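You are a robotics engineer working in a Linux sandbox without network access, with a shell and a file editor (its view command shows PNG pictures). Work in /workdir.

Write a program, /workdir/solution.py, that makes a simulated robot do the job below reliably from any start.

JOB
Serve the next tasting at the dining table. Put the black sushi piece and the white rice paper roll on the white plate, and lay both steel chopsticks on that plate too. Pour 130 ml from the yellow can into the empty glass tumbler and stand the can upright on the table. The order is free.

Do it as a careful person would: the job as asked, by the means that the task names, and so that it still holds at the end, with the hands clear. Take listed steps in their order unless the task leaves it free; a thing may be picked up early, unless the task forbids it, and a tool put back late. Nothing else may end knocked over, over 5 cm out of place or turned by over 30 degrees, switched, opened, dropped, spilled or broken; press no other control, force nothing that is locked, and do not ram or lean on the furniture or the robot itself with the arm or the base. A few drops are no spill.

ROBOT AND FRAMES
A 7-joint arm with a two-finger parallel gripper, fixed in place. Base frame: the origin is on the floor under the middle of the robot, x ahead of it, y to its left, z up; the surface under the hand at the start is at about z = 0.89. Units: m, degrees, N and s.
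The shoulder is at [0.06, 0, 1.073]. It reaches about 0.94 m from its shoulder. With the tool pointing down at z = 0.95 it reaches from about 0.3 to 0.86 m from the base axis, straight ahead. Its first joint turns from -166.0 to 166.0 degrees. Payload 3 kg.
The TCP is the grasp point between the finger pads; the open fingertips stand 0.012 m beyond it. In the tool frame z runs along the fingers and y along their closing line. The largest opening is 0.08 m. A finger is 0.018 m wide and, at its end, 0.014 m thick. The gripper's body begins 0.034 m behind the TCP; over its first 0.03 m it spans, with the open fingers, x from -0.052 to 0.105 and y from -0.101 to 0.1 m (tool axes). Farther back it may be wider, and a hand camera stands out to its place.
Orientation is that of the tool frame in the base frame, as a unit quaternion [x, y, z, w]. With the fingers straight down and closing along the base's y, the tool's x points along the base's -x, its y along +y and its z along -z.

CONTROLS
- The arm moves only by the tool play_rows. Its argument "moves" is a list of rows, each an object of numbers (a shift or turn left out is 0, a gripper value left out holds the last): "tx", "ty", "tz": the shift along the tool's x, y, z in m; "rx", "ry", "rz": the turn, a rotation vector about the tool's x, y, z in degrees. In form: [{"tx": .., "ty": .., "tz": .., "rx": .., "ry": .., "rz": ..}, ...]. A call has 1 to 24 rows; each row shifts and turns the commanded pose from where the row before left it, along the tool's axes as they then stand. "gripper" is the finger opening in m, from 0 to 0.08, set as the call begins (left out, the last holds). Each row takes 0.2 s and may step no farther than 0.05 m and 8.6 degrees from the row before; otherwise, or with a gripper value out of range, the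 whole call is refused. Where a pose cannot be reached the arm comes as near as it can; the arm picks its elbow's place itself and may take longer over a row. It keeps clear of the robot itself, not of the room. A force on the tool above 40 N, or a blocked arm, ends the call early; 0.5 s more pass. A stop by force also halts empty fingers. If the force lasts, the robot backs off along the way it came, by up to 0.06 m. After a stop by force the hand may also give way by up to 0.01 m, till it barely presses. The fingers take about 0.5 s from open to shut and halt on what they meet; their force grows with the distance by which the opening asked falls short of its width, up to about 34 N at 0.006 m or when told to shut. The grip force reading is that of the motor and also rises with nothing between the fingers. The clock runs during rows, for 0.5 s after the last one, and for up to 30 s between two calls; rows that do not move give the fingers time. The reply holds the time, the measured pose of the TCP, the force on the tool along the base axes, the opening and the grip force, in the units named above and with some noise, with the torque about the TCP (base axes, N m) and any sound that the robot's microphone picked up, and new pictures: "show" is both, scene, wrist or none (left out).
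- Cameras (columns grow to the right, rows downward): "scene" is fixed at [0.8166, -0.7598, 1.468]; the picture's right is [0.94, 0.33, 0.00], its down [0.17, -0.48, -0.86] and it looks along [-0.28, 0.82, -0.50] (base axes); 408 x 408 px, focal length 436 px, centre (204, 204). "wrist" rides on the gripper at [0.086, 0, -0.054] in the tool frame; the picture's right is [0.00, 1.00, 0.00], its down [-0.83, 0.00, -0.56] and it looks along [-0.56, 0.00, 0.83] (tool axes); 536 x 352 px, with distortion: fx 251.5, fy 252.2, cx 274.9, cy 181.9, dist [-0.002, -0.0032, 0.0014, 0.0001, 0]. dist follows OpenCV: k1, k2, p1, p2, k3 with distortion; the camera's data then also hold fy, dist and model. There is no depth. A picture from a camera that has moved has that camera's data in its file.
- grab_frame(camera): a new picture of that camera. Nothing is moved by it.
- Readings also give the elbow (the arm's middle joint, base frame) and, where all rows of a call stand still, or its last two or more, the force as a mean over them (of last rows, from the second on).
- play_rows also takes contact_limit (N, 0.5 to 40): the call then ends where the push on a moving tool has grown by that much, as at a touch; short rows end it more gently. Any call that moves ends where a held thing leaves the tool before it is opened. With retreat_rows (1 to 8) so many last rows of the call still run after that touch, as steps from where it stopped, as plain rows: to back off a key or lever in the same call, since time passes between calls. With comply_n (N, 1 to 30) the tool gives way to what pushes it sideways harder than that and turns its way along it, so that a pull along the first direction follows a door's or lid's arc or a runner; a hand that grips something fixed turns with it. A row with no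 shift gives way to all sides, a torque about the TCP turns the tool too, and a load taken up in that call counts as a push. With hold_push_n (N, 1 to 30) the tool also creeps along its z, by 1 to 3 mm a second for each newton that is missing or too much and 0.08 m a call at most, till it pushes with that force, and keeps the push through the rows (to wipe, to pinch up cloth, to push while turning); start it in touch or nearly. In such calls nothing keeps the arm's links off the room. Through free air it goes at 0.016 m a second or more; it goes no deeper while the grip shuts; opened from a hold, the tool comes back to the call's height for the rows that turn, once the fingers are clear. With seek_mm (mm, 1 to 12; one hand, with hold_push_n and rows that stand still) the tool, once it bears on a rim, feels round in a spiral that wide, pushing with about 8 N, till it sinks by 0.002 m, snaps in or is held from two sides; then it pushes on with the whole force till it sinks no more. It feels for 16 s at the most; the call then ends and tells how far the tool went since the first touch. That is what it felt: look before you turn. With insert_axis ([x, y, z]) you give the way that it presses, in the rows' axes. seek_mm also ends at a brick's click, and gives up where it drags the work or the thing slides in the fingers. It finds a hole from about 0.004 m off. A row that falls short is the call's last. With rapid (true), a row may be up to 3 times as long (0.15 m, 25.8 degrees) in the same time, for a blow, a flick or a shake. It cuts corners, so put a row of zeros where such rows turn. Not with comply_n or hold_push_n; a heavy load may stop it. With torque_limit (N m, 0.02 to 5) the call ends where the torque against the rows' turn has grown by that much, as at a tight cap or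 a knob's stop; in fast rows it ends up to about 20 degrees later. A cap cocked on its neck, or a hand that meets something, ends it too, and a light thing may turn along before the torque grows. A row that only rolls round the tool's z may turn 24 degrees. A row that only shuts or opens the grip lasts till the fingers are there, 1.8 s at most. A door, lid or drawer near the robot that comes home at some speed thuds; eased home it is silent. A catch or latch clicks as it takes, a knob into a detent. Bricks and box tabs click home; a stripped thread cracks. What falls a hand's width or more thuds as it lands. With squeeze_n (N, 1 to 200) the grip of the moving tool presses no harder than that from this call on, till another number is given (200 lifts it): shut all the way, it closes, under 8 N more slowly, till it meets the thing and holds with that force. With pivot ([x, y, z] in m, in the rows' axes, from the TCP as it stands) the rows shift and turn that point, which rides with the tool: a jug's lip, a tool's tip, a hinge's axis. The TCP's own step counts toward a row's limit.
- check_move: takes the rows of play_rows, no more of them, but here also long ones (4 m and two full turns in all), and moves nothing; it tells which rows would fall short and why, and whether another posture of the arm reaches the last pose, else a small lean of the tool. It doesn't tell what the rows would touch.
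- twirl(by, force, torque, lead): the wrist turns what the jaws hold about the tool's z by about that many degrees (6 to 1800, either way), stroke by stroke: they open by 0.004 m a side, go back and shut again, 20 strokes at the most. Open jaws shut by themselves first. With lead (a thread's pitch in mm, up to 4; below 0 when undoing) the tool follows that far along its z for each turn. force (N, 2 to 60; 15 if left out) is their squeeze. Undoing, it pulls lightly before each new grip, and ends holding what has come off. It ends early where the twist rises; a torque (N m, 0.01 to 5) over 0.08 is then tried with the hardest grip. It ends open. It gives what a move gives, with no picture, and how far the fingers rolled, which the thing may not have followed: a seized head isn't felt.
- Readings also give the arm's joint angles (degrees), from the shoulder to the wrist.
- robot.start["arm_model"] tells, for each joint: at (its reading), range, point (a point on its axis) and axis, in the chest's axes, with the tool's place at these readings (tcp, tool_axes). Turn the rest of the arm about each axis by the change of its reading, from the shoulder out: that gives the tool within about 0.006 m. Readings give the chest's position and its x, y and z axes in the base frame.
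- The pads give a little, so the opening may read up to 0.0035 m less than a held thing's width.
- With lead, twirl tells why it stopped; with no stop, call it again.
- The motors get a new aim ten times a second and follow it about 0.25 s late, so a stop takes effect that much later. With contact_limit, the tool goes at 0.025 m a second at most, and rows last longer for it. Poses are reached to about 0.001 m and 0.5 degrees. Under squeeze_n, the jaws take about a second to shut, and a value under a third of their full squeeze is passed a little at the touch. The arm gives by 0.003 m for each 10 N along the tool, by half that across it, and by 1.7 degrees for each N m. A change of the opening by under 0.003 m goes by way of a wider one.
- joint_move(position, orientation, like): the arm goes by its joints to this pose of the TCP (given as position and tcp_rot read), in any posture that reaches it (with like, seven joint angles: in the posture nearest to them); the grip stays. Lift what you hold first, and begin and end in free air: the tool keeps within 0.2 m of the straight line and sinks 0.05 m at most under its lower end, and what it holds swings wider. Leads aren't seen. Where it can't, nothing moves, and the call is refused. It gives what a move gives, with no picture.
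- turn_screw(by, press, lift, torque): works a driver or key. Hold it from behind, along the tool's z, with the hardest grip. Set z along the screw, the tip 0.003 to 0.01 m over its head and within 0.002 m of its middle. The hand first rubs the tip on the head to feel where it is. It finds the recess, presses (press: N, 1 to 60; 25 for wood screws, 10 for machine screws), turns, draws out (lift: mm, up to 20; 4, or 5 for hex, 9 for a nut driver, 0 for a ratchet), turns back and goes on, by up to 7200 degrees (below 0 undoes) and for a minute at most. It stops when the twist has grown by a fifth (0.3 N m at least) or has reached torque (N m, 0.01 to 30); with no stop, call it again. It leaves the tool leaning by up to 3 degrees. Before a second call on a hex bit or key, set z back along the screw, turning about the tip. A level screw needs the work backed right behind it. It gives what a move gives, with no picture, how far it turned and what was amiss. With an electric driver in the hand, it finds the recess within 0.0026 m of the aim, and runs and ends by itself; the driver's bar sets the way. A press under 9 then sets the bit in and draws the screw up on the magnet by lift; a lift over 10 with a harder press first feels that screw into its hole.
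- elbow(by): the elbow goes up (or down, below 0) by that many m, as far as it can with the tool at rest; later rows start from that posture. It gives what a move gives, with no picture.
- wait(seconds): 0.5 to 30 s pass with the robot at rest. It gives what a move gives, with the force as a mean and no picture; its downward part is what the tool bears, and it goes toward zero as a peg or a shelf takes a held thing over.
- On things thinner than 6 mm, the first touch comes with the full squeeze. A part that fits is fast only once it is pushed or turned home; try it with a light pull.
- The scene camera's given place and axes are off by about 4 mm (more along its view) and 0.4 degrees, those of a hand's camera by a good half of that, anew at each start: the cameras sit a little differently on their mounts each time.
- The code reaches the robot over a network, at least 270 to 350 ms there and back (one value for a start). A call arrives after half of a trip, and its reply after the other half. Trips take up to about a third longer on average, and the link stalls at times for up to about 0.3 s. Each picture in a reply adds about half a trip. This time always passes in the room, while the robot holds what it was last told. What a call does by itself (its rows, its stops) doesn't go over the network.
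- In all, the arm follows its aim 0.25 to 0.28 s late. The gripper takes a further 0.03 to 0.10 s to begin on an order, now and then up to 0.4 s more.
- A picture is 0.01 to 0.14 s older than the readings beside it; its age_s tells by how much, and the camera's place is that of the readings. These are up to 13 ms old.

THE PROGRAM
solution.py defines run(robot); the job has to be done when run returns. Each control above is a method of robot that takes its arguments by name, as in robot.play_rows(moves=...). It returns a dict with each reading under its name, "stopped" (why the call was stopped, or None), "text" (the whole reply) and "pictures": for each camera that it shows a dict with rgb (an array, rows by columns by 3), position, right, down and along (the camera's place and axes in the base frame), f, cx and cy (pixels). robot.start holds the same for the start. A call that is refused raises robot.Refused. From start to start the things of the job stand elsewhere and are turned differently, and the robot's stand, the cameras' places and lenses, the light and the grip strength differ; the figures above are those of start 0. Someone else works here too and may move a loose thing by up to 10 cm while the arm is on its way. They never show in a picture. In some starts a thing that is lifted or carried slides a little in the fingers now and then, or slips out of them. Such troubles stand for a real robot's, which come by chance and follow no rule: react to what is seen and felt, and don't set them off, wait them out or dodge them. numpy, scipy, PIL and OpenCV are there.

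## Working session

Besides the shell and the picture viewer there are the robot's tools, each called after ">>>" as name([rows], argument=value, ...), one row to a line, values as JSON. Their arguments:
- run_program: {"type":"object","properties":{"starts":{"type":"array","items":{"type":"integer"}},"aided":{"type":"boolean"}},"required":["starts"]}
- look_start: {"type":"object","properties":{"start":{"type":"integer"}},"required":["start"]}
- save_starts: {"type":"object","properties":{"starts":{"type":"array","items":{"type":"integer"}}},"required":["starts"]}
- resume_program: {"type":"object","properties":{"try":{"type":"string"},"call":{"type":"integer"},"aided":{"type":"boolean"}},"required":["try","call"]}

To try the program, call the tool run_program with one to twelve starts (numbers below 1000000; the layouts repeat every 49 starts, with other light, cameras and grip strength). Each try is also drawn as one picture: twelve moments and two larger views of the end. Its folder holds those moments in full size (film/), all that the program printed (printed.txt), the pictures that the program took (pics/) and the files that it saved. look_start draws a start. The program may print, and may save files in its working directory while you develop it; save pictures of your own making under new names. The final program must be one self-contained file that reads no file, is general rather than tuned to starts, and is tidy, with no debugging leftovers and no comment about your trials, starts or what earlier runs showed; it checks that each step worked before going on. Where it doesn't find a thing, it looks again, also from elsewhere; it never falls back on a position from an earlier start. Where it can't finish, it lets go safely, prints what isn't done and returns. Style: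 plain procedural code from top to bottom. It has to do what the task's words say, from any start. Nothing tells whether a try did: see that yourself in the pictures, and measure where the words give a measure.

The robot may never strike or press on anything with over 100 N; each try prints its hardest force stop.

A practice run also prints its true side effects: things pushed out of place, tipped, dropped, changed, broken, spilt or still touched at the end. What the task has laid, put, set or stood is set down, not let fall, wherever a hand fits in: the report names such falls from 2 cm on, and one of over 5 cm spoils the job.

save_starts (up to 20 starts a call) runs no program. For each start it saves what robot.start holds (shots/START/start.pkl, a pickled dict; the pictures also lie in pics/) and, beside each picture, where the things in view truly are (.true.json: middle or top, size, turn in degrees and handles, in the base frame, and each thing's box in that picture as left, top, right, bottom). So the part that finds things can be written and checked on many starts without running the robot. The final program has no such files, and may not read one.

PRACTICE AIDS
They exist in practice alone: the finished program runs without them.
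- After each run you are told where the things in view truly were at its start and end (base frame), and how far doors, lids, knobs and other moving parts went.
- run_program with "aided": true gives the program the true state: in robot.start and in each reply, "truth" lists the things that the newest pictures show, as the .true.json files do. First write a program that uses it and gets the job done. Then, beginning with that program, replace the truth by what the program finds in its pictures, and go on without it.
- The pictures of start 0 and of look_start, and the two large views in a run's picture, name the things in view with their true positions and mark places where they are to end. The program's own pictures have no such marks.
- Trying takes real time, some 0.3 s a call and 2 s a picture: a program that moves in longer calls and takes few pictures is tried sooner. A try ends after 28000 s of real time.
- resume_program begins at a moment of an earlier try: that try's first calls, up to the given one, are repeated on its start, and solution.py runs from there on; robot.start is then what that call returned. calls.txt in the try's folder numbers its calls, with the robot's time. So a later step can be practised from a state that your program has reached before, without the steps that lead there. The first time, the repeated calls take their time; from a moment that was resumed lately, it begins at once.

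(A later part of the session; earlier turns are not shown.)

```bash
cd /workdir; cat src/p5_plan*.py
```

```text
# ---------------------------------------------------------------- planning

def obstacles(*without):
    """The height map with the known things and the robot's own column in it, a little widened."""
    grid, fixed = state['grid'], state['fixed']
    heights = np.where(fixed == FOOD_TOP, np.maximum(spread(-spread(-fixed, 3), 3), BOARD), fixed)
    for key, thing in known.items():
        if 'foot' in thing and key not in without:
            covered = distance_to(thing, grid) < 0.004
            heights[covered] = np.maximum(heights[covered], thing['foot'] + HEIGHT[thing['name']])
    heights[reach(grid) < 0.11] = FREE_AIR
    return spread(heights, 3)


def depth_in(heights, points):
    """How far each point lies below the height map."""
    grid = state['grid']
    cells = np.clip(((points - grid[0, 0])[..., :2] / CELL).round().astype(int), 0, len(grid) - 1)
    return heights[cells[..., 1], cells[..., 0]] - points[..., 2]


def crowding(heights, poses, points=HAND):
    """For each pose: 0 where points of the tool keep clear of everything, else a cost that grows with the overlap."""
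    overlap = np.array([np.maximum(depth_in(heights, p + points @ axes.T) + 0.005, 0) for p, axes in poses])
    return overlap.max(1) / 0.004 + overlap.sum(1) / 0.1


def cramp(room):
    """The cost of being near the limits of the joints."""
    return np.where(room < 2, np.inf, np.maximum(0, 12 - room) / 8)


def brink(points):
    """The cost of holding a thing near the edge of the table or beyond it."""
    return np.maximum(0, distance_to(known['table'], points) + 0.08) / 0.04


def moved(thing, grasp, centre, turn, foot):
    """The hand's pose when a thing in this grasp has been turned and stood on another place."""
    p = centre + spin(turn) @ (grasp[0] - thing['at'])
    return at_height(p, grasp[0][2] + foot - thing['foot']), spin(turn) @ grasp[1]


def as_held(thing, grasp):
    """A thing as it is once the fingers have shut: they draw a can or a chopstick to their middle."""
    p, axes = grasp
    if thing['name'] not in ('can', 'chopstick'):
        return dict(thing)
    return dict(thing, at=thing['at'] + axes[:, 1] * ((p - thing['at']) @ axes[:, 1]), yaw=azimuth_of(axes))


def opening_for(thing, grasp):
    return min(0.08, GRIP[thing['name']][0] + 3 * max(0, distance_to(thing, grasp[0])))


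def slot_poses(key, thing, grasp, layout):
    """The hand's two poses, half a turn apart, that put a thing on its place on the plate."""
    centre = known['plate']['at'] + spin(layout) @ np.r_[SLOTS[key], 0]
    return [moved(thing, grasp, centre, layout + flip - thing['yaw'], resting_height(thing['name'], centre)) for flip in (0, 180)]


def choose_layout():
    """The way the chopsticks are to lie, so that the hand has room at each place on the plate."""
    layouts = bearing(known['plate']['at']) + np.arange(0, 360, 15)
    heights = spread(obstacles('plate', *SLOTS), 5)
    poses = [(at_height(known['plate']['at'] + spin(layout) @ np.r_[slot, 0], 0.92), tool_axes(layout + flip, pitch))
             for layout in layouts for slot in SLOTS.values() for pitch in (90, 65) for flip in (0, 180)]
    cost = (np.minimum(cramp(solve(poses)[1]), 9) + crowding(heights, poses)).reshape(len(layouts), -1, 2)
    return layouts[np.argmin(cost.min(2).sum(1) + 0.3 * cost.mean((1, 2)) + 0.1 * abs(np.cos(np.radians(layouts - layouts[0]))))]


def approach(grasp):
    """From a grasp back out into free air."""
    p, axes = grasp
    before = p - 0.065 * axes[:, 2], axes
    return [grasp, (p + 0.02 * UP, axes), before, above(*before)]


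def rank_grasps(thing, grasps, cost):
    """The grasps that the arm can make, best first, each with the joint angles for the pose above it."""
    heights, thin = obstacles(thing['key']), thing['name'] == 'chopstick'
    paths = [approach(grasp) for grasp in grasps]
    joints, room = solve_paths(paths)
    cost = cost + cramp(room) + crowding(heights, grasps) + crowding(heights, [path[2] for path in paths])
    beside = np.where(heights > thing['foot'] + (0.003 if thin else 0.015), heights, 0)
    for i, grasp in enumerate(grasps):
        fingers = np.concatenate(finger_points(opening_for(thing, grasp)))
        cost[i] += (0.5 if thin else 0.15) * crowding(beside, [grasp], fingers)[0]
        cost[i] += 2 * sum(apart(p, grasp[0]) < 0.015 and abs(axes - grasp[1]).max() < 0.2 for p, axes in state['blocked'])
    return [(grasps[i], joints[i], cost[i]) for i in np.argsort(cost) if np.isfinite(cost[i])]


def serving_grasps(thing):
    """Grasps across a chopstick or a piece of food from which it can also be put on the plate. Where room is short,
    the hand leans, rolls, takes hold off the middle, or comes down aside of a chopstick or askew to it."""
    lift, *choices = {
        'chopstick': (0.002, (100, 90, 80, 70, 62, 55), (0,), np.arange(-0.06, 0.07, 0.02), (0, -0.027, 0.027), (0, -25, 25)),
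        'sushi': (0.005, (100, 90, 80, 70, 60), (0, -10, 10, -18, 18), (0,), (0,), (0,)),
        'roll': (0.013, (100, 90, 80, 72, 65, 58), (0, -8, 8, -16, 16), (0, -0.012, 0.012), (0,), (0,)),
    }[thing['name']]
    along, grasps, cost = direction(thing['yaw']), [], []
    for flip, pitch, roll, shift, aside, skew in itertools.product((0, 180), *choices):
        axes = spin(roll, along) @ tool_axes(thing['yaw'] + flip + skew, pitch)
        tips = -(np.concatenate(finger_points(GRIP[thing['name']][0])) @ axes[2]).min()
        p = thing['at'] + shift * along + aside * (1 - abs(skew) / 100) * axes[:, 1]
        grasps.append((at_height(p, thing['foot'] + max(tips + 0.002, 0.012 + lift)), axes))
        off_middle = shift / OUTLINE[thing['name']][0]
        cost.append(abs(pitch - 90) / 25 + abs(roll) / 14 + 9 * off_middle ** 2 + abs(aside) / 0.05 + abs(skew) / 35)
    places = [p for grasp in grasps for p in slot_poses(thing['key'], as_held(thing, grasp), grasp, state['layout'])]
    placing = cramp(solve(places)[1]) + crowding(obstacles(thing['key']), places)
    return rank_grasps(thing, grasps, np.array(cost) + placing.reshape(-1, 2).min(1))


def can_grasp(centre, azimuth, pitch=CAN_PITCH):
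    return at_height(centre, CAN_TOP - CAN_HOLD[1]) - CAN_HOLD[0] * direction(azimuth), tool_axes(azimuth, pitch)


def pour_pose(can, pour, tilt):
    """The hand's pose at a tilt of the held can. The can pours toward pour['toward'], which is pour['offset'] left of
    the fingers' azimuth. It starts beside the tumbler, with its foot pour['foot'] over the table, and its lip comes
    in over the rim as low as its wall allows."""
    (p, axes), ahead, a = can['grasp'], direction(pour['toward']), np.radians(tilt)
    tip = spin(tilt, np.cross(UP, ahead))
    turn = tip @ spin(pour['toward'] - pour['offset'] - azimuth_of(axes))
    for_wall = TUMBLER_RIM + min(0.048, (0.016 + 0.028 * np.cos(a)) / max(np.sin(a), 0.01))
    for_foot = TABLE + pour['foot'] + HEIGHT['can'] * np.cos(a) + 0.006 * np.sin(a)
    lip = at_height(known['tumbler']['at'], max(for_wall, for_foot)) - ahead * (0.012 + 0.0012 * max(0, 55 - tilt))
    return lip - tip @ (0.026 * ahead) + turn @ (p - at_height(can['at'], CAN_TOP)), turn @ axes


def possible_pours():
    """The ways in which the arm can tilt the can over the tumbler, best first."""
    pours = [dict(offset=offset, toward=bearing(known['tumbler']['at']) + side, foot=foot)
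             for offset in range(-45, 46, 15) for side in range(-180, 180, 15) for foot in (0.02, 0.065)]
    p, axes = can_grasp(np.zeros(3), 0)
    can = dict(name='can', at=np.zeros(3), yaw=0, foot=TABLE, grasp=(p, axes))
    paths = [[pour_pose(can, pour, tilt) for tilt in (0, 25, 45, 65, 80, 95)] for pour in pours]
    load = np.concatenate([HAND, (body_points(can) - p) @ axes])
    heights = obstacles('can', 'tumbler')
    room = solve_paths(paths)[1]
    cost = cramp(room - 4) - room / 100 + [crowding(heights, path, load).max() for path in paths]
    cost += [10 * (pour['foot'] - 0.02) + brink(path[0][0]) for pour, path in zip(pours, paths)]
    return [dict(pours[i], cost=cost[i]) for i in np.argsort(cost) if cost[i] < 1.5]


def pours_for(pours, offset):
    """The pours that suit a can whose hole lies this far left of the fingers' azimuth, best first."""
    fitting = [dict(pour, cost=pour['cost'] + abs(wrap(offset - pour['offset'])) / 12) for pour in pours]
    return sorted((pour for pour in fitting if abs(wrap(offset - pour['offset'])) <= 15), key=lambda pour: pour['cost'])


def can_grasps(can, pours):
    """Grasps of the can; those from which it can be poured at once come first."""
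    options = list(itertools.product(bearing(can['at']) + np.arange(-180, 180, 7.5), (CAN_PITCH, 36, 28)))
    fitting = [pours_for(pours, can['opening'] - azimuth) if pitch == CAN_PITCH else [] for azimuth, pitch in options]
    cost = np.array([fit[0]['cost'] if fit else 3.5 + (CAN_PITCH - pitch) / 10 for fit, (_, pitch) in zip(fitting, options)])
    cost += [abs(wrap(azimuth - bearing(can['at']))) / 400 for azimuth, _ in options]
    return rank_grasps(can, [can_grasp(can['at'], *option) for option in options], cost)


def standing_poses(pours):
    """Poses that stand the held can on a free part of the table. Given pours, it is to suit one of them when taken anew."""
    can, grid, heights = state['held'], state['grid'], obstacles('can')
    gap = CELL * cv2.distanceTransform((heights < TABLE + 0.003).astype(np.uint8), cv2.DIST_L2, 5)
    free = (gap > 0.045) & (distance_to(known['table'], grid) < -0.08) & (reach(grid) > 0.38) & (reach(grid) < 0.8)
    cost = np.where(free, apart(grid, pose()[0]) + 3 * np.maximum(0, 0.09 - gap) + 2 * np.maximum(0, reach(grid) - 0.62), np.inf)
    spots = []
    while len(spots) < 6 and np.isfinite(cost.min()):
        spots.append(grid[np.unravel_index(np.argmin(cost), cost.shape)])
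        cost[apart(grid, spots[-1]) < 0.06] = np.inf
    turns, options = np.arange(0, 360, 10), []
    for order, spot in enumerate(spots + [can['at']]):
        poses = [moved(can, can['grasp'], spot, turn, TABLE) for turn in turns]
        cost = cramp(solve_paths([approach(p) for p in poses])[1]) + crowding(heights, poses) + 0.15 * order
        cost += [abs(heading(*p) - heading(*pose())) / 150 for p in poses]
        if pours:
            again = [can_grasp(spot, azimuth) for azimuth in turns]
            ease = cramp(solve_paths([approach(p) for p in again])[1] - 4) + crowding(heights, again)
            fit = np.array([(pours_for(pours, can['opening'] + turn) or [dict(cost=9)])[0]['cost'] for turn in turns])
            cost += [np.minimum(ease + fit[(i - np.arange(len(turns))) % len(turns)], 9).min() for i in range(len(turns))]
        options += [(c, p, dict(can, at=at_height(spot, CAN_TOP))) for c, p in zip(cost, poses) if np.isfinite(c)]
    return [option[1:] for option in sorted(options, key=lambda option: option[0])]


def cheapest_cells(toll, first, last):
    """The cells on the cheapest way through a block of tolls above 0."""
    steps = np.array(list(itertools.product((-1, 0, 1), repeat=3)))
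    lengths = np.linalg.norm(steps, axis=1)
    toll = np.pad(toll, 1, constant_values=np.inf)
    left = np.full(toll.shape, np.inf)
    left[tuple(last + 1)] = 0
    for _ in range(sum(toll.shape)):
        left = np.minimum(left, toll + grey_erosion(left, structure=-lengths.reshape(3, 3, 3)))
    cells = [first + 1]
    while left[tuple(cells[-1])] > 0:
        around = cells[-1] + steps
        cells.append(around[np.argmin(left[tuple(around.T)] + lengths)])
    return np.array(cells) - 1


def route(goal, clearance):
    """A way for the held thing to a place over a goal. It leads round what stands on the table rather than over it,
    so that the thing stays low. The way is sought by bearing, reach and the part of its turn that the hand has made."""
    (p0, axes0), (p1, axes1), held = pose(), goal, state['held']
    (angle0, angle1), (reach0, reach1) = bearing(np.array([p0, p1])), reach(np.array([p0, p1]))
    turn = heading(p1, axes1) - heading(p0, axes0)
    lean = Rotation.from_matrix(axes0.T @ spin(angle0 - angle1 - turn) @ axes1).as_rotvec(degrees=True)
    parts = np.linspace(0, 1, 2 + int((abs(turn) + np.linalg.norm(lean)) / 10))
    angles = np.unique(np.r_[np.arange(min(angle0, angle1) - 18, max(angle0, angle1) + 18, 1.5), angle0, angle1])
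    radii = np.unique(np.r_[np.arange(min(reach0, reach1, 0.55) - 0.1, max(reach0, reach1) + 0.12, 0.015), reach0, reach1])

    def pose_at(part, angle, radius, z):
        return polar(angle, radius, z), spin(angle - angle0 + part * turn) @ axes0 @ spin(part, lean)

    heights, hand = obstacles(held['key']), p0 + HAND @ axes0.T
    for point in hand[depth_in(heights, hand) > 0]:  # there is nothing where the hand is
        heights = np.where(apart(state['grid'], point) < 0.011, np.minimum(heights, point[2] - 0.008), heights)
    points = np.concatenate([HAND + 0.012 * axes0[2], held['points'], *finger_points(held['width'])])

    def least_heights(ground, part, angle, radii):
        p, axes = pose_at(part, angle, 0, 0)
        return depth_in(ground, p + np.outer(radii, direction(angle))[:, None] + points @ axes.T).max(1)

    with_skirt = heights + 0.1 * (spread(heights, 5) + spread(heights, 9) - 2 * heights)
    lift = np.array([[least_heights(with_skirt, part, angle, radii) for angle in angles] for part in parts])
    room = solve([pose_at(part, angle0, radius, max(p0[2], p1[2]) + 0.01) for part in parts for radius in radii])[1]
    toll = 0.1 + (lift - lift.min()) / 0.004 + 5 * np.minimum(cramp(room), 20).reshape(len(parts), 1, -1)
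    toll += 4 * brink(state['axis'] + direction(angles)[:, None] * radii[:, None])
    first, last = (np.array([part, angles.searchsorted(angle), radii.searchsorted(radius)])
                   for part, angle, radius in ((0, angle0, reach0), (len(parts) - 1, angle1, reach1)))
    way = [(parts[i], angles[j], radii[k]) for i, j, k in cheapest_cells(toll, first, last)]
    z = maximum_filter1d([least_heights(heights, *place)[0] + clearance for place in way], 3)
    z[0], z[-1] = max(z[0], p0[2]), max(z[-1], p1[2])
    z = (z - 0.02 * abs(np.subtract.outer(range(len(z)), range(len(z))))).max(1)
    return [pose_at(*place, height) for place, height in zip(way, z)]
```

```bash
cd /workdir; cat src/p6_steps.py
```

```text
# ---------------------------------------------------------------- handling

def is_unmoved(thing):
    """A last look from close by: a thing has to fit about as well where it was as anywhere around."""
    name, views = thing['name'], [photograph()]
    radii = 0.004 if name == 'can' else 0.008, 0.06
    here, best = (SEE[name](views, thing['at'], radius, twins(thing['key'])) for radius in radii)
    turned = name == 'chopstick' and abs(wrap(2 * (here['yaw'] - thing['yaw']))) > 16
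    return certainty(here) > 0.3 and here['score'] > 0.8 * best['score'] and not turned


def note_grasp(p, axes):
    """Notes where the hand would be if the thing in it still stood in its old place."""
    held = state['held']
    held.update(grasp=(p, axes), points=(body_points(held) - p) @ axes)


def note_slide(least):
    """Looks at the held can. If it has slid by as much as least since this was last noted, notes that and tells so."""
    can = state['held']
    swing, slide = see_slide(photograph())
    if np.linalg.norm((slide - can['slide']) * [1, 1, 0.4]) < least:  # the lid's height is the least sure
        return False
    (p, axes), lid = can['first grasp'], at_height(can['at'], CAN_TOP)
    back = spin(-swing, axes[:, 1])
    note_grasp(lid + back @ (p - lid - slide), back @ axes)
    can.update(swing=swing, slide=slide)
    return True


def pick(thing, grasps):
    """Takes a thing with the first grasp that the arm can make, and lifts it a little."""
    name = thing['name']
    _, squeeze, least, most = GRIP[name]
    for grasp, joints, _ in grasps[:6]:
        _, lifted, before, over = approach(grasp)
        if jump(over, joints) and can_follow([before, grasp, lifted]):
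            break
    else:
        raise Trouble(f'the {name} is out of reach')
    follow([before], 0.015)
    if all(apart(thing['at'], p) > 0.005 for p in state['doubted']) and not is_unmoved(thing):
        state['doubted'].append(thing['at'])
        raise Trouble(f'the {name} may have been moved')
    opening = opening_for(thing, grasp)
    set_fingers(opening, squeeze_n=squeeze)
    p, axes = grasp
    near = p + 0.006 * UP if name == 'chopstick' else p
    if follow([(near, axes)], 0.004, contact_limit=2) and np.linalg.norm(pose()[0] - near) > (0.016 if name == 'chopstick' else 0.006):
        state['blocked'].append(grasp)
        raise Trouble(f'the hand met something on its way to the {name}')
    if name == 'chopstick':
        lower_to_touch(p[2] - 0.002, 0.02, 2)
    width = set_fingers(0, squeeze_n=squeeze)
    if not least < width < most:
        set_fingers(opening)
        raise Trouble(f'the fingers did not get hold of the {name}')
    p, axes = pose()
    state['held'] = dict(as_held(thing, (p, axes)), width=width)
    note_grasp(p, axes)
    if name == 'can':
        state['held'].update({'view': photograph(), 'first grasp': (p, axes), 'swing': 0, 'slide': np.zeros(3)})
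    follow([(p + 0.018 * UP, axes)], 0.005)


def carry(goals, onward=None):
    """Takes the held thing slowly to a place over the first goal that it can reach, and tells which that is.
    After a touch it goes on a little higher."""
    name = state['held']['name']
    for clearance in (0.02, 0.03, 0.045, 0.06):
        for i, goal in enumerate(goals[:8]):
            way = route(goal, clearance)
            if can_follow(way + (onward[i] if onward else [])):
                break
        else:
            raise Trouble(f'there is no way to carry the {name} there')
        follow(way[:1], 0.005)
        if not follow(way, contact_limit=2):
            return i
        if name == 'can' and note_slide(0.004):
            raise Trouble('the can slid in the fingers')
    raise Trouble(f'the {name} met something on its way')


def set_down(z):
    """Lowers the held thing until it is borne, lets it go and draws the hand back."""
    held = state['held']
    lower_to_touch(z, 0.026 if held['name'] == 'can' else 0.016, 1.5)
    release()


def release():
    held, state['held'] = state['held'], None
    set_fingers(state['reply']['gripper_width'] + {'can': 0.03, 'chopstick': 0.009}.get(held['name'], 0.014))
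    p, axes = pose()
    follow([(p - 0.03 * axes[:, 2], axes)], 0.008)
    rise()
    set_fingers(0.08)


def stand_can(pours=()):
    note_slide(0)
    for _ in range(3):
        options = standing_poses(pours)
        goal, can = options[carry([goal for goal, _ in options])]
        if not note_slide(0.003):
            break
    remember('can', can)
    set_down(goal[0][2])


def recover():
    """After trouble: what is still in the hand is set down safely, and the open hand goes up."""
    held = state['held']
    if held and (pose()[0] + held['points'] @ pose()[1].T)[:, 2].min() > TABLE + 0.006:
        try:
            if held['name'] == 'can':
                stand_can()
            else:
                carry([held['grasp']])
                set_down(held['grasp'][0][2])
        except Trouble as trouble:
            print(f'Trouble: {trouble}.')
    if state['held']:
        p, axes = pose()
        follow([(at_height(p, TABLE), axes)], 0.003, contact_limit=2)
        known[held['key']]['at'] = at_height(p, held['at'][2])
        release()
    if state['reply']['gripper_width'] < 0.07:
        set_fingers(state['reply']['gripper_width'] + 0.012)
    rise()
    set_fingers(0.08)


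# ---------------------------------------------------------------- the job

def carry_to_plate():
    """Takes the held thing to a place over its own on the plate; gives the height at which the hand is to let go."""
    held = state['held']
    goals = slot_poses(held['key'], held, held['grasp'], state['layout'])
    cost = cramp(solve(goals)[1]) + crowding(obstacles(held['key']), goals)
    goals = [goals[i] for i in np.argsort(cost + [abs(heading(*goal) - heading(*pose())) / 400 for goal in goals])]
    return goals[carry(goals)][0][2]


def serve(key):
    """Puts one thing on its place on the plate."""
    locate('plate')
    if 'layout' not in state:
        state['layout'] = choose_layout()
    thing = locate(key)
    if is_on_plate(thing) and key in state['laid']:
        return
    pick(thing, serving_grasps(thing))
    z = carry_to_plate()
    if not is_unmoved(known['plate']):
        follow([above(*pose())])
        plate = see_plate([photograph()], known['plate']['at'], NEARBY)
        if certainty(plate) < 0.7:
            raise Trouble('the plate is not where it was')
        remember('plate', plate)
        z = carry_to_plate()
    remember(key, dict(thing, at=known['plate']['at'] + spin(state['layout']) @ np.r_[SLOTS[key], 0], yaw=state['layout']))
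    set_down(z)
    state['laid'].add(key)
    if not is_on_plate(locate(key)):
        raise Trouble(f'the {kind(key)} did not stay on the plate')


def tilting(pour, end, step):
    """The way from the held can's present tilt to another."""
    can = state['held']
    start = np.degrees(np.arccos(min(1, pose()[1][2] @ can['grasp'][1][2])))
    return [pour_pose(can, pour, tilt) for tilt in np.linspace(start, end, 2 + int(abs(end - start) / step))[1:]]


def tilt_dry(pour, end):
    """Tilts the can within the range in which nothing leaves it."""
    if follow(tilting(pour, end, 3), contact_limit=3):
        raise Trouble('the can met something beside the tumbler')


def tilt_back(pour):
    follow(tilting(pour, HALF_TILT, 3))
    note_slide(0)


def sits_well():
    can = state['held']
    return abs(can['swing']) <= 12 and np.linalg.norm(can['slide']) < 0.013


def check_tumbler():
    """Looks past the held can at the tumbler and tells whether it is still where it was."""
    tumbler = see_tumbler([photograph()], known['tumbler']['at'], NEARBY)
    if certainty(tumbler) < 0.6:
        raise Trouble('the tumbler is not where it was')
    shift = apart(tumbler['at'], known['tumbler']['at'])
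    remember('tumbler', tumbler)
    return shift < 0.006


def weigh_poured(seconds):
    return (weigh(seconds) - state['full']) / NEWTON_PER_ML


def pour_portion(pour):
    """Tilts the can in steps and weighs it after each, the longer the nearer the portion is. Notes the amount once the
    portion is in the tumbler, and breaks off if the can or the tumbler has shifted too far. Ends at half tilt."""
    poured = weigh_poured(60) if 'full' in state else 0
    if 'full' not in state:
        state['full'] = weigh(90)
    tilt_dry(pour, HALF_TILT)
    note_slide(0)
    if not check_tumbler():
        return
    tilt = DRY_TILT + poured / ML_PER_DEGREE
    while poured < PORTION - 2.5 and tilt < 97 and sits_well():
        follow(tilting(pour, tilt, 0.6))
        if note_slide(0.0035):
            tilt = DRY_TILT + poured / ML_PER_DEGREE
            tilt_back(pour)
            poured = weigh_poured(60)
            continue
        poured = weigh_poured(8)
        if poured > PORTION - 45:
            poured = weigh_poured(30)
        if poured > PORTION - 12:
            poured = (poured + 2 * weigh_poured(60)) / 3
        tilt += min(0.8 * (PORTION - poured) / ML_PER_DEGREE, 4)
    if poured >= PORTION - 2.5:
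        state['poured'] = poured
    tilt_back(pour)


def carry_to_tumbler(pours):
    """Takes the held can to where its pour begins. Gives that pour, or None if it cannot be poured as it is held."""
    can = state['held']
    if abs(can['grasp'][1][2, 2] + np.sin(np.radians(CAN_PITCH))) > 0.03:
        return None
    for _ in range(4):
        fitting = pours_for(pours, can['opening'] - azimuth_of(can['grasp'][1]))
        if not fitting or not sits_well():
            break
        paths = [[pour_pose(can, pour, tilt) for tilt in range(0, 96, 5)] for pour in fitting]
        pour = fitting[carry([path[0] for path in paths], paths)]
        slid = note_slide(0.0035)
        if not check_tumbler():
            pours = possible_pours()
        elif not slid:
            return pour
    return None


def serve_drink():
    """Pours the portion. A can that faces the wrong way or has slid in the fingers is stood down and taken anew."""
    for _ in range(4):
        locate('tumbler')
        pours = possible_pours()
        if not pours:
            raise Trouble('the can cannot be tilted over the tumbler')
        can = locate('can')
        pick(can, can_grasps(can, pours))
        pour = carry_to_tumbler(pours)
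        if pour:
            try:
                pour_portion(pour)
            finally:
                if state['held']:
                    tilt_dry(pour, 0)
        if 'poured' in state:
            stand_can()
            return
        stand_can(pours)
    raise Trouble('the can could not be held for pouring')


def attempt(step, *arguments):
    """Tries a step a few times, setting things right in between. Gives the last trouble, or None once it has worked."""
    trouble = None
    for _ in range(5):
        try:
            recover()
            step(*arguments)
            return None
        except Trouble as error:
            trouble = error
            print(f'Trouble: {trouble}.')
    return trouble


def finish_drink():
    if 'poured' not in state:
        serve_drink()
    locate('can')


def run(robot):
    state.update(robot=robot, reply=robot.start, held=None, mount=np.zeros(6), blocked=[], doubted=[], laid=set())
    learn_arm(robot.start)
    if attempt(learn_table):
        print('Nothing is done: the table could not be made out.')
        return
    for key in SLOTS:
        attempt(serve, key)
    undone = {'pouring and standing the can down': attempt(finish_drink)}
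    for key in SLOTS:
        undone[f'putting {key} on the plate'] = attempt(serve, key)
    attempt(rise)
    for step, trouble in undone.items():
        if trouble:
            print(f'Not done: {step} ({trouble}).')
    if 'poured' in state:
        print(f"Poured {state['poured']:.0f} ml by weight.")
```

```bash
cd /workdir; cat src/p2_arm.py src/p4_find.py
```

```text
# ---------------------------------------------------------------- the arm

def learn_arm(start):
    model, chest, frame = start['arm_model'], np.array(start['chest position']), np.array(start['chest axes'])
    axis = np.array(model['axis']) @ frame
    state['arm'] = dict(
        at=np.radians(model['at']), range=np.radians(model['range']), point=np.array(model['point']) @ frame + chest,
        axis=axis / np.linalg.norm(axis, axis=1, keepdims=True), tcp=model['tcp'] @ frame + chest,
        tool=Rotation.from_matrix((np.array(model['tool_axes']) @ frame).T).as_matrix())
    state['axis'] = at_height(state['arm']['point'][0], 0)


def forward(joints):
    """Places, axes and Jacobians of the tool for rows of joint angles in radians."""
    arm = state['arm']
    turn, shift, axes, points = np.tile(np.eye(3), (len(joints), 1, 1)), 0, [], []
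    for axis, point, angle in zip(arm['axis'], arm['point'], (joints - arm['at']).T):
        axes.append(turn @ axis)
        points.append(turn @ point + shift)
        turn = turn @ Rotation.from_rotvec(np.outer(angle, axis)).as_matrix()
        shift = points[-1] - turn @ point
    tcp, axes, points = turn @ arm['tcp'] + shift, np.stack(axes, 1), np.stack(points, 1)
    return tcp, turn @ arm['tool'], np.concatenate([np.cross(axes, tcp[:, None] - points), 0.3 * axes], 2).swapaxes(1, 2)


def solve(poses, joints=None):
    """Joint angles for each pose, and the room in degrees that they leave: below 0 for a pose out of reach."""
    places, axes = (np.array(part) for part in zip(*poses))
    low, high = state['arm']['range'].T
    if joints is None:
        joints = np.tile(np.radians([0, 10, 0, 110, 0, 65, 0]), (len(places), 1))
        joints[:, 0], joints[:, 6] = np.radians(bearing(places)), -np.radians(heading(places, axes))
    for settling in np.arange(30) >= 24:
        tcp, tool, jacobian = forward(joints)
        miss = np.c_[places - tcp, 0.3 * Rotation.from_matrix(axes @ tool.swapaxes(1, 2)).as_rotvec()]
        ease = -0.25 * ((2 * joints - low - high) / (high - low)) ** 5 - 0.05 * joints * (np.arange(7) == 2)
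        ease = (ease * ~settling)[..., None]
        damped = jacobian @ jacobian.swapaxes(1, 2) + 1e-4 * np.eye(6)
        step = (ease + jacobian.swapaxes(1, 2) @ np.linalg.solve(damped, miss[..., None] - jacobian @ ease))[..., 0]
        joints = np.clip(joints + step / np.maximum(1, abs(step).max(1, keepdims=True) / 0.3), low, high)
    room = np.minimum(joints - low, high - joints).min(1)
    room = np.degrees(np.minimum(room, joints[:, 3] - np.radians(27)))
    return joints, np.where(np.linalg.norm(miss, axis=1) < 0.002, room, -90)


def solve_paths(paths):
    """For paths of equal length: the joint angles at their ends and the least room on the way."""
    joints, least = None, np.inf
    for poses in zip(*paths):
        joints, room = solve(poses, joints)
        least = np.minimum(least, room)
    return joints, least


def call(control, **arguments):
    try:
        reply = getattr(state['robot'], control)(**arguments)
    except state['robot'].Refused as refusal:
        raise Trouble(f'{control} was refused: {refusal}')
    if 'position' in reply:
        state['reply'] = reply
    return reply


def pose():
    return np.array(state['reply']['position']), Rotation.from_quat(state['reply']['tcp_rot']).as_matrix()


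def rows_along(path, step, turn):
    """Rows that lead from the present pose through the poses of a path."""
    rows = []
    for (p0, axes0), (p1, axes1) in zip([pose(), *path], path):
        rotation = Rotation.from_matrix(axes0.T @ axes1).as_rotvec(degrees=True)
        count = max(1, int(np.ceil(max(np.linalg.norm(p1 - p0) / step, np.linalg.norm(rotation) / turn))))
        for i in range(count):
            shift = (axes0 @ spin(i / count, rotation)).T @ (p1 - p0)
            rows.append(dict(zip(('tx', 'ty', 'tz', 'rx', 'ry', 'rz'), (np.r_[shift, rotation] / count).tolist())))
    return rows


def can_follow(path):
    some = [path[i] for i in np.unique(np.linspace(0, len(path) - 1, 24).round().astype(int))]
    return 'would fall short' not in call('check_move', moves=rows_along(some, np.inf, np.inf))


def check_hold():
    """Raises if the thing that was in the hand is gone; it is then sought below where that happened."""
    held = state['held']
    if held and state['reply']['gripper_width'] < GRIP[held['name']][2]:
        known[held['key']]['at'] = at_height(pose()[0], held['at'][2])
        state['held'] = None
        raise Trouble(f"the {held['name']} slipped out of the fingers")


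def follow(path, step=0.025, **options):
    """Moves along a path. Tells whether a touch ended the move, which only a move with contact_limit may do."""
    rows = rows_along(path, step, 6.0) + [{}]
    for first in range(0, len(rows), 24):
        stopped = call('play_rows', moves=rows[first:first + 24], **options)['stopped']
        if stopped and 'force' not in stopped:
            call('play_rows', moves=[{}] * 5)
        check_hold()
        if stopped and 'contact_limit' in options and 'force' in stopped:
            return True
        if stopped:
            raise Trouble(f'a move was stopped: {stopped}')
    (p, axes), (goal, goal_axes) = pose(), path[-1]
    if np.linalg.norm(p - goal) > 0.012 or Rotation.from_matrix(axes.T @ goal_axes).magnitude() > np.radians(3):
        raise Trouble('a move fell short')
    return False


def set_fingers(opening, **options):
    call('play_rows', moves=[{}], gripper=float(np.clip(opening, 0, 0.08)), **options)
    return call('play_rows', moves=[{}] * 2)['gripper_width']


def above(p, axes):
    """The pose in free air over a low one; far out it is drawn in, to stay within reach."""
    rise = max(0, FREE_AIR - p[2])
    return polar(bearing(p), reach(p) - 0.35 * rise * (reach(p) > 0.68), p[2] + rise), axes


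def rise():
    p, axes = pose()
    if p[2] < FREE_AIR - 0.015:
        back = p - 0.04 * axes[:, 2]
        follow([(back, axes), above(back, axes)])


def jump(goal, joints):
    """Takes the empty hand through free air to a pose; tells whether it got there."""
    rise()
    try:
        call('joint_move', position=goal[0].tolist(), orientation=Rotation.from_matrix(goal[1]).as_quat().tolist(),
             like=np.degrees(joints).tolist())
    except Trouble:
        return False
    return np.linalg.norm(pose()[0] - goal[0]) < 0.01


def lower_to_touch(z, margin, force):
    """Lowers the hand until it feels the support that is expected with the hand at height z."""
    p, axes = pose()
    follow([(at_height(p, min(p[2], z + margin)), axes)], 0.004, contact_limit=force + 1)
    for _ in range(4):
        before = pose()[0][2]
        if not follow([(at_height(p, z - 0.012), axes)], 0.001, contact_limit=force):
            raise Trouble('nothing was felt below the hand')
        if pose()[0][2] < z + 0.004 or pose()[0][2] > before - 0.002:
            break
    if pose()[0][2] > z + margin + 0.005:
        raise Trouble('something is in the way below the hand')


def weigh(seconds):
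    """Mean upward force on the hand."""
    count = int(np.ceil(seconds / 30))
    force = np.mean([call('wait', seconds=seconds / count)['mean force'][2] for _ in range(count)])
    check_hold()
    return force


# ---------------------------------------------------------------- finding things

def kind(key):
    return key.split()[0]


def twins(key):
    return [thing for other, thing in known.items() if other != key and thing['name'] == kind(key)]


def is_on_plate(thing):
    return apart(thing['at'], known['plate']['at']) < 0.078


def certainty(thing):
    """Above 1 for a thing that counts as found. A chopstick stands out less on the plate."""
    crowded = thing['name'] == 'chopstick' and is_on_plate(thing)
    return thing['score'] / SURE[thing['name']] / (0.7 if crowded else 1)


def remember(key, thing):
    """Notes where a thing is. It then counts as an obstacle by its own outline, not by the height map."""
    if key == 'plate' and key in known:
        for served in (known[other] for other in SLOTS if other in known and is_on_plate(known[other])):
            served['at'] = served['at'] + thing['at'] - known[key]['at']
    known[key] = dict(thing, key=key, foot=resting_height(thing['name'], thing['at']))
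    if 'fixed' in state:
        covered = distance_to(thing, state['grid']) < 0.012
        state['fixed'][covered] = np.where(distance_to(known['board'], state['grid'][covered]) < 0, BOARD, TABLE)
    return known[key]


def look_at(target, slant, used):
    """A picture of a place from a side that is not in the list of used ones; slant is the view's run per unit of fall."""
    options = list(itertools.product(bearing(target) + np.arange(-180, 180, 15), slant + np.array([0, 0.2, 0.45])))
    poses = []
    for azimuth, run in options:
        axes = tool_axes(azimuth, 68 - np.degrees(np.arctan(run)))
        poses.append((at_height(target, 1.21) - run * (1.21 - target[2]) * direction(azimuth) - axes @ CAMERA, axes))
    joints, room = solve(poses)
    azimuths, runs = np.array(options).T
    travel = abs(np.degrees(joints) - state['reply']['joint angles']).max(1)
    score = np.minimum(room, 15) - 60 * runs - 0.02 * travel - sum(0.12 * np.maximum(0, 90 - abs(wrap(azimuths - a))) for a in used)
    for i in np.argsort(-score)[:10]:
        if room[i] > 0 and jump(poses[i], joints[i]):
            used.append(azimuths[i])
            return photograph()
    raise Trouble('a place could not be looked at')


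def survey():
    """Pictures of the whole table from above; each time they are taken from other places."""
    count = state['surveys'] = state.get('surveys', 0) + 1
    angles = np.arange(88, -67, -22) if count % 2 else np.arange(-77, 100, 22)
    views = []
    for angle in angles:
        axes = tool_axes(angle - 90, 56)
        goal = polar(angle, 0.55 if count % 2 else 0.6, 1.4) - axes @ CAMERA, axes
        if jump(goal, solve([goal])[0][0]):
            views.append(photograph())
    if len(views) < 4:
        raise Trouble('the table could not be looked over')
    return views


def inspect(key, guess):
    """Looks closely for a thing around a guess. Gives the thing, or None."""
    name = kind(key)
    slant = {'can': 0.45, 'plate': 0.25, 'tumbler': 0.25, 'chopstick': 0.15}.get(name, 0.08)
    used = []
    for _ in range(3):
        views = [look_at(guess['at'], slant, used) for _ in range(2)]
        found = SEE[name](views, guess['at'], NEARBY, twins(key))
        if certainty(found) > 1 and apart(found['at'], guess['at']) < 0.025:
            return dict(found, opening=see_opening(views, found)) if name == 'can' else found
        guess = max((SEE[name]([view], guess['at'], NEARBY, twins(key)) for view in views), key=certainty)
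        if certainty(guess) < 0.8:
            break
    return None


def locate(key):
    """Finds a thing where it was last seen or, failing that, anywhere on the table."""
    found = inspect(key, known[key]) if key in known else None
    if not found:
        views, rejected = survey(), twins(key)
        while not found and len(rejected) < 3:
            rejected.append(SEE[kind(key)](views, known['table']['at'], EVERYWHERE, rejected))
            found = inspect(key, rejected[-1])
    if not found:
        raise Trouble(f'the {kind(key)} was not found')
    return remember(key, found)


def learn_table():
    """Finds the table and what is on it, and corrects the camera's mount by looks at the plate."""
    known.clear()
    state.pop('fixed', None)
    views = survey()
    state['tint'] = table_tint(views)
    ahead = polar(0, 0.4, TABLE)
    plate = see_plate(views, ahead, EVERYWHERE)
    if plate['score'] < SURE['plate']:
        raise Trouble('the plate was not found')
    used = []
    state['mount'] = fit_mount(views + [look_at(plate['at'], 0.25, used) for _ in range(3)], plate)
    known['plate'], known['board'] = plate, see_board(views, ahead, 0.8)
    known['table'] = see_table(views, known['board']['at'], 0.4)
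    if known['board']['score'] < 0.45 or known['table']['score'] < 0.25:
        raise Trouble('the table with the board was not made out')
    map_heights(views)
    for key in ('plate', 'tumbler', 'can', *SLOTS):
        thing = SEE[kind(key)](views, known['table']['at'], EVERYWHERE, twins(key))
        if certainty(thing) > 0.6:
            remember(key, thing)
```

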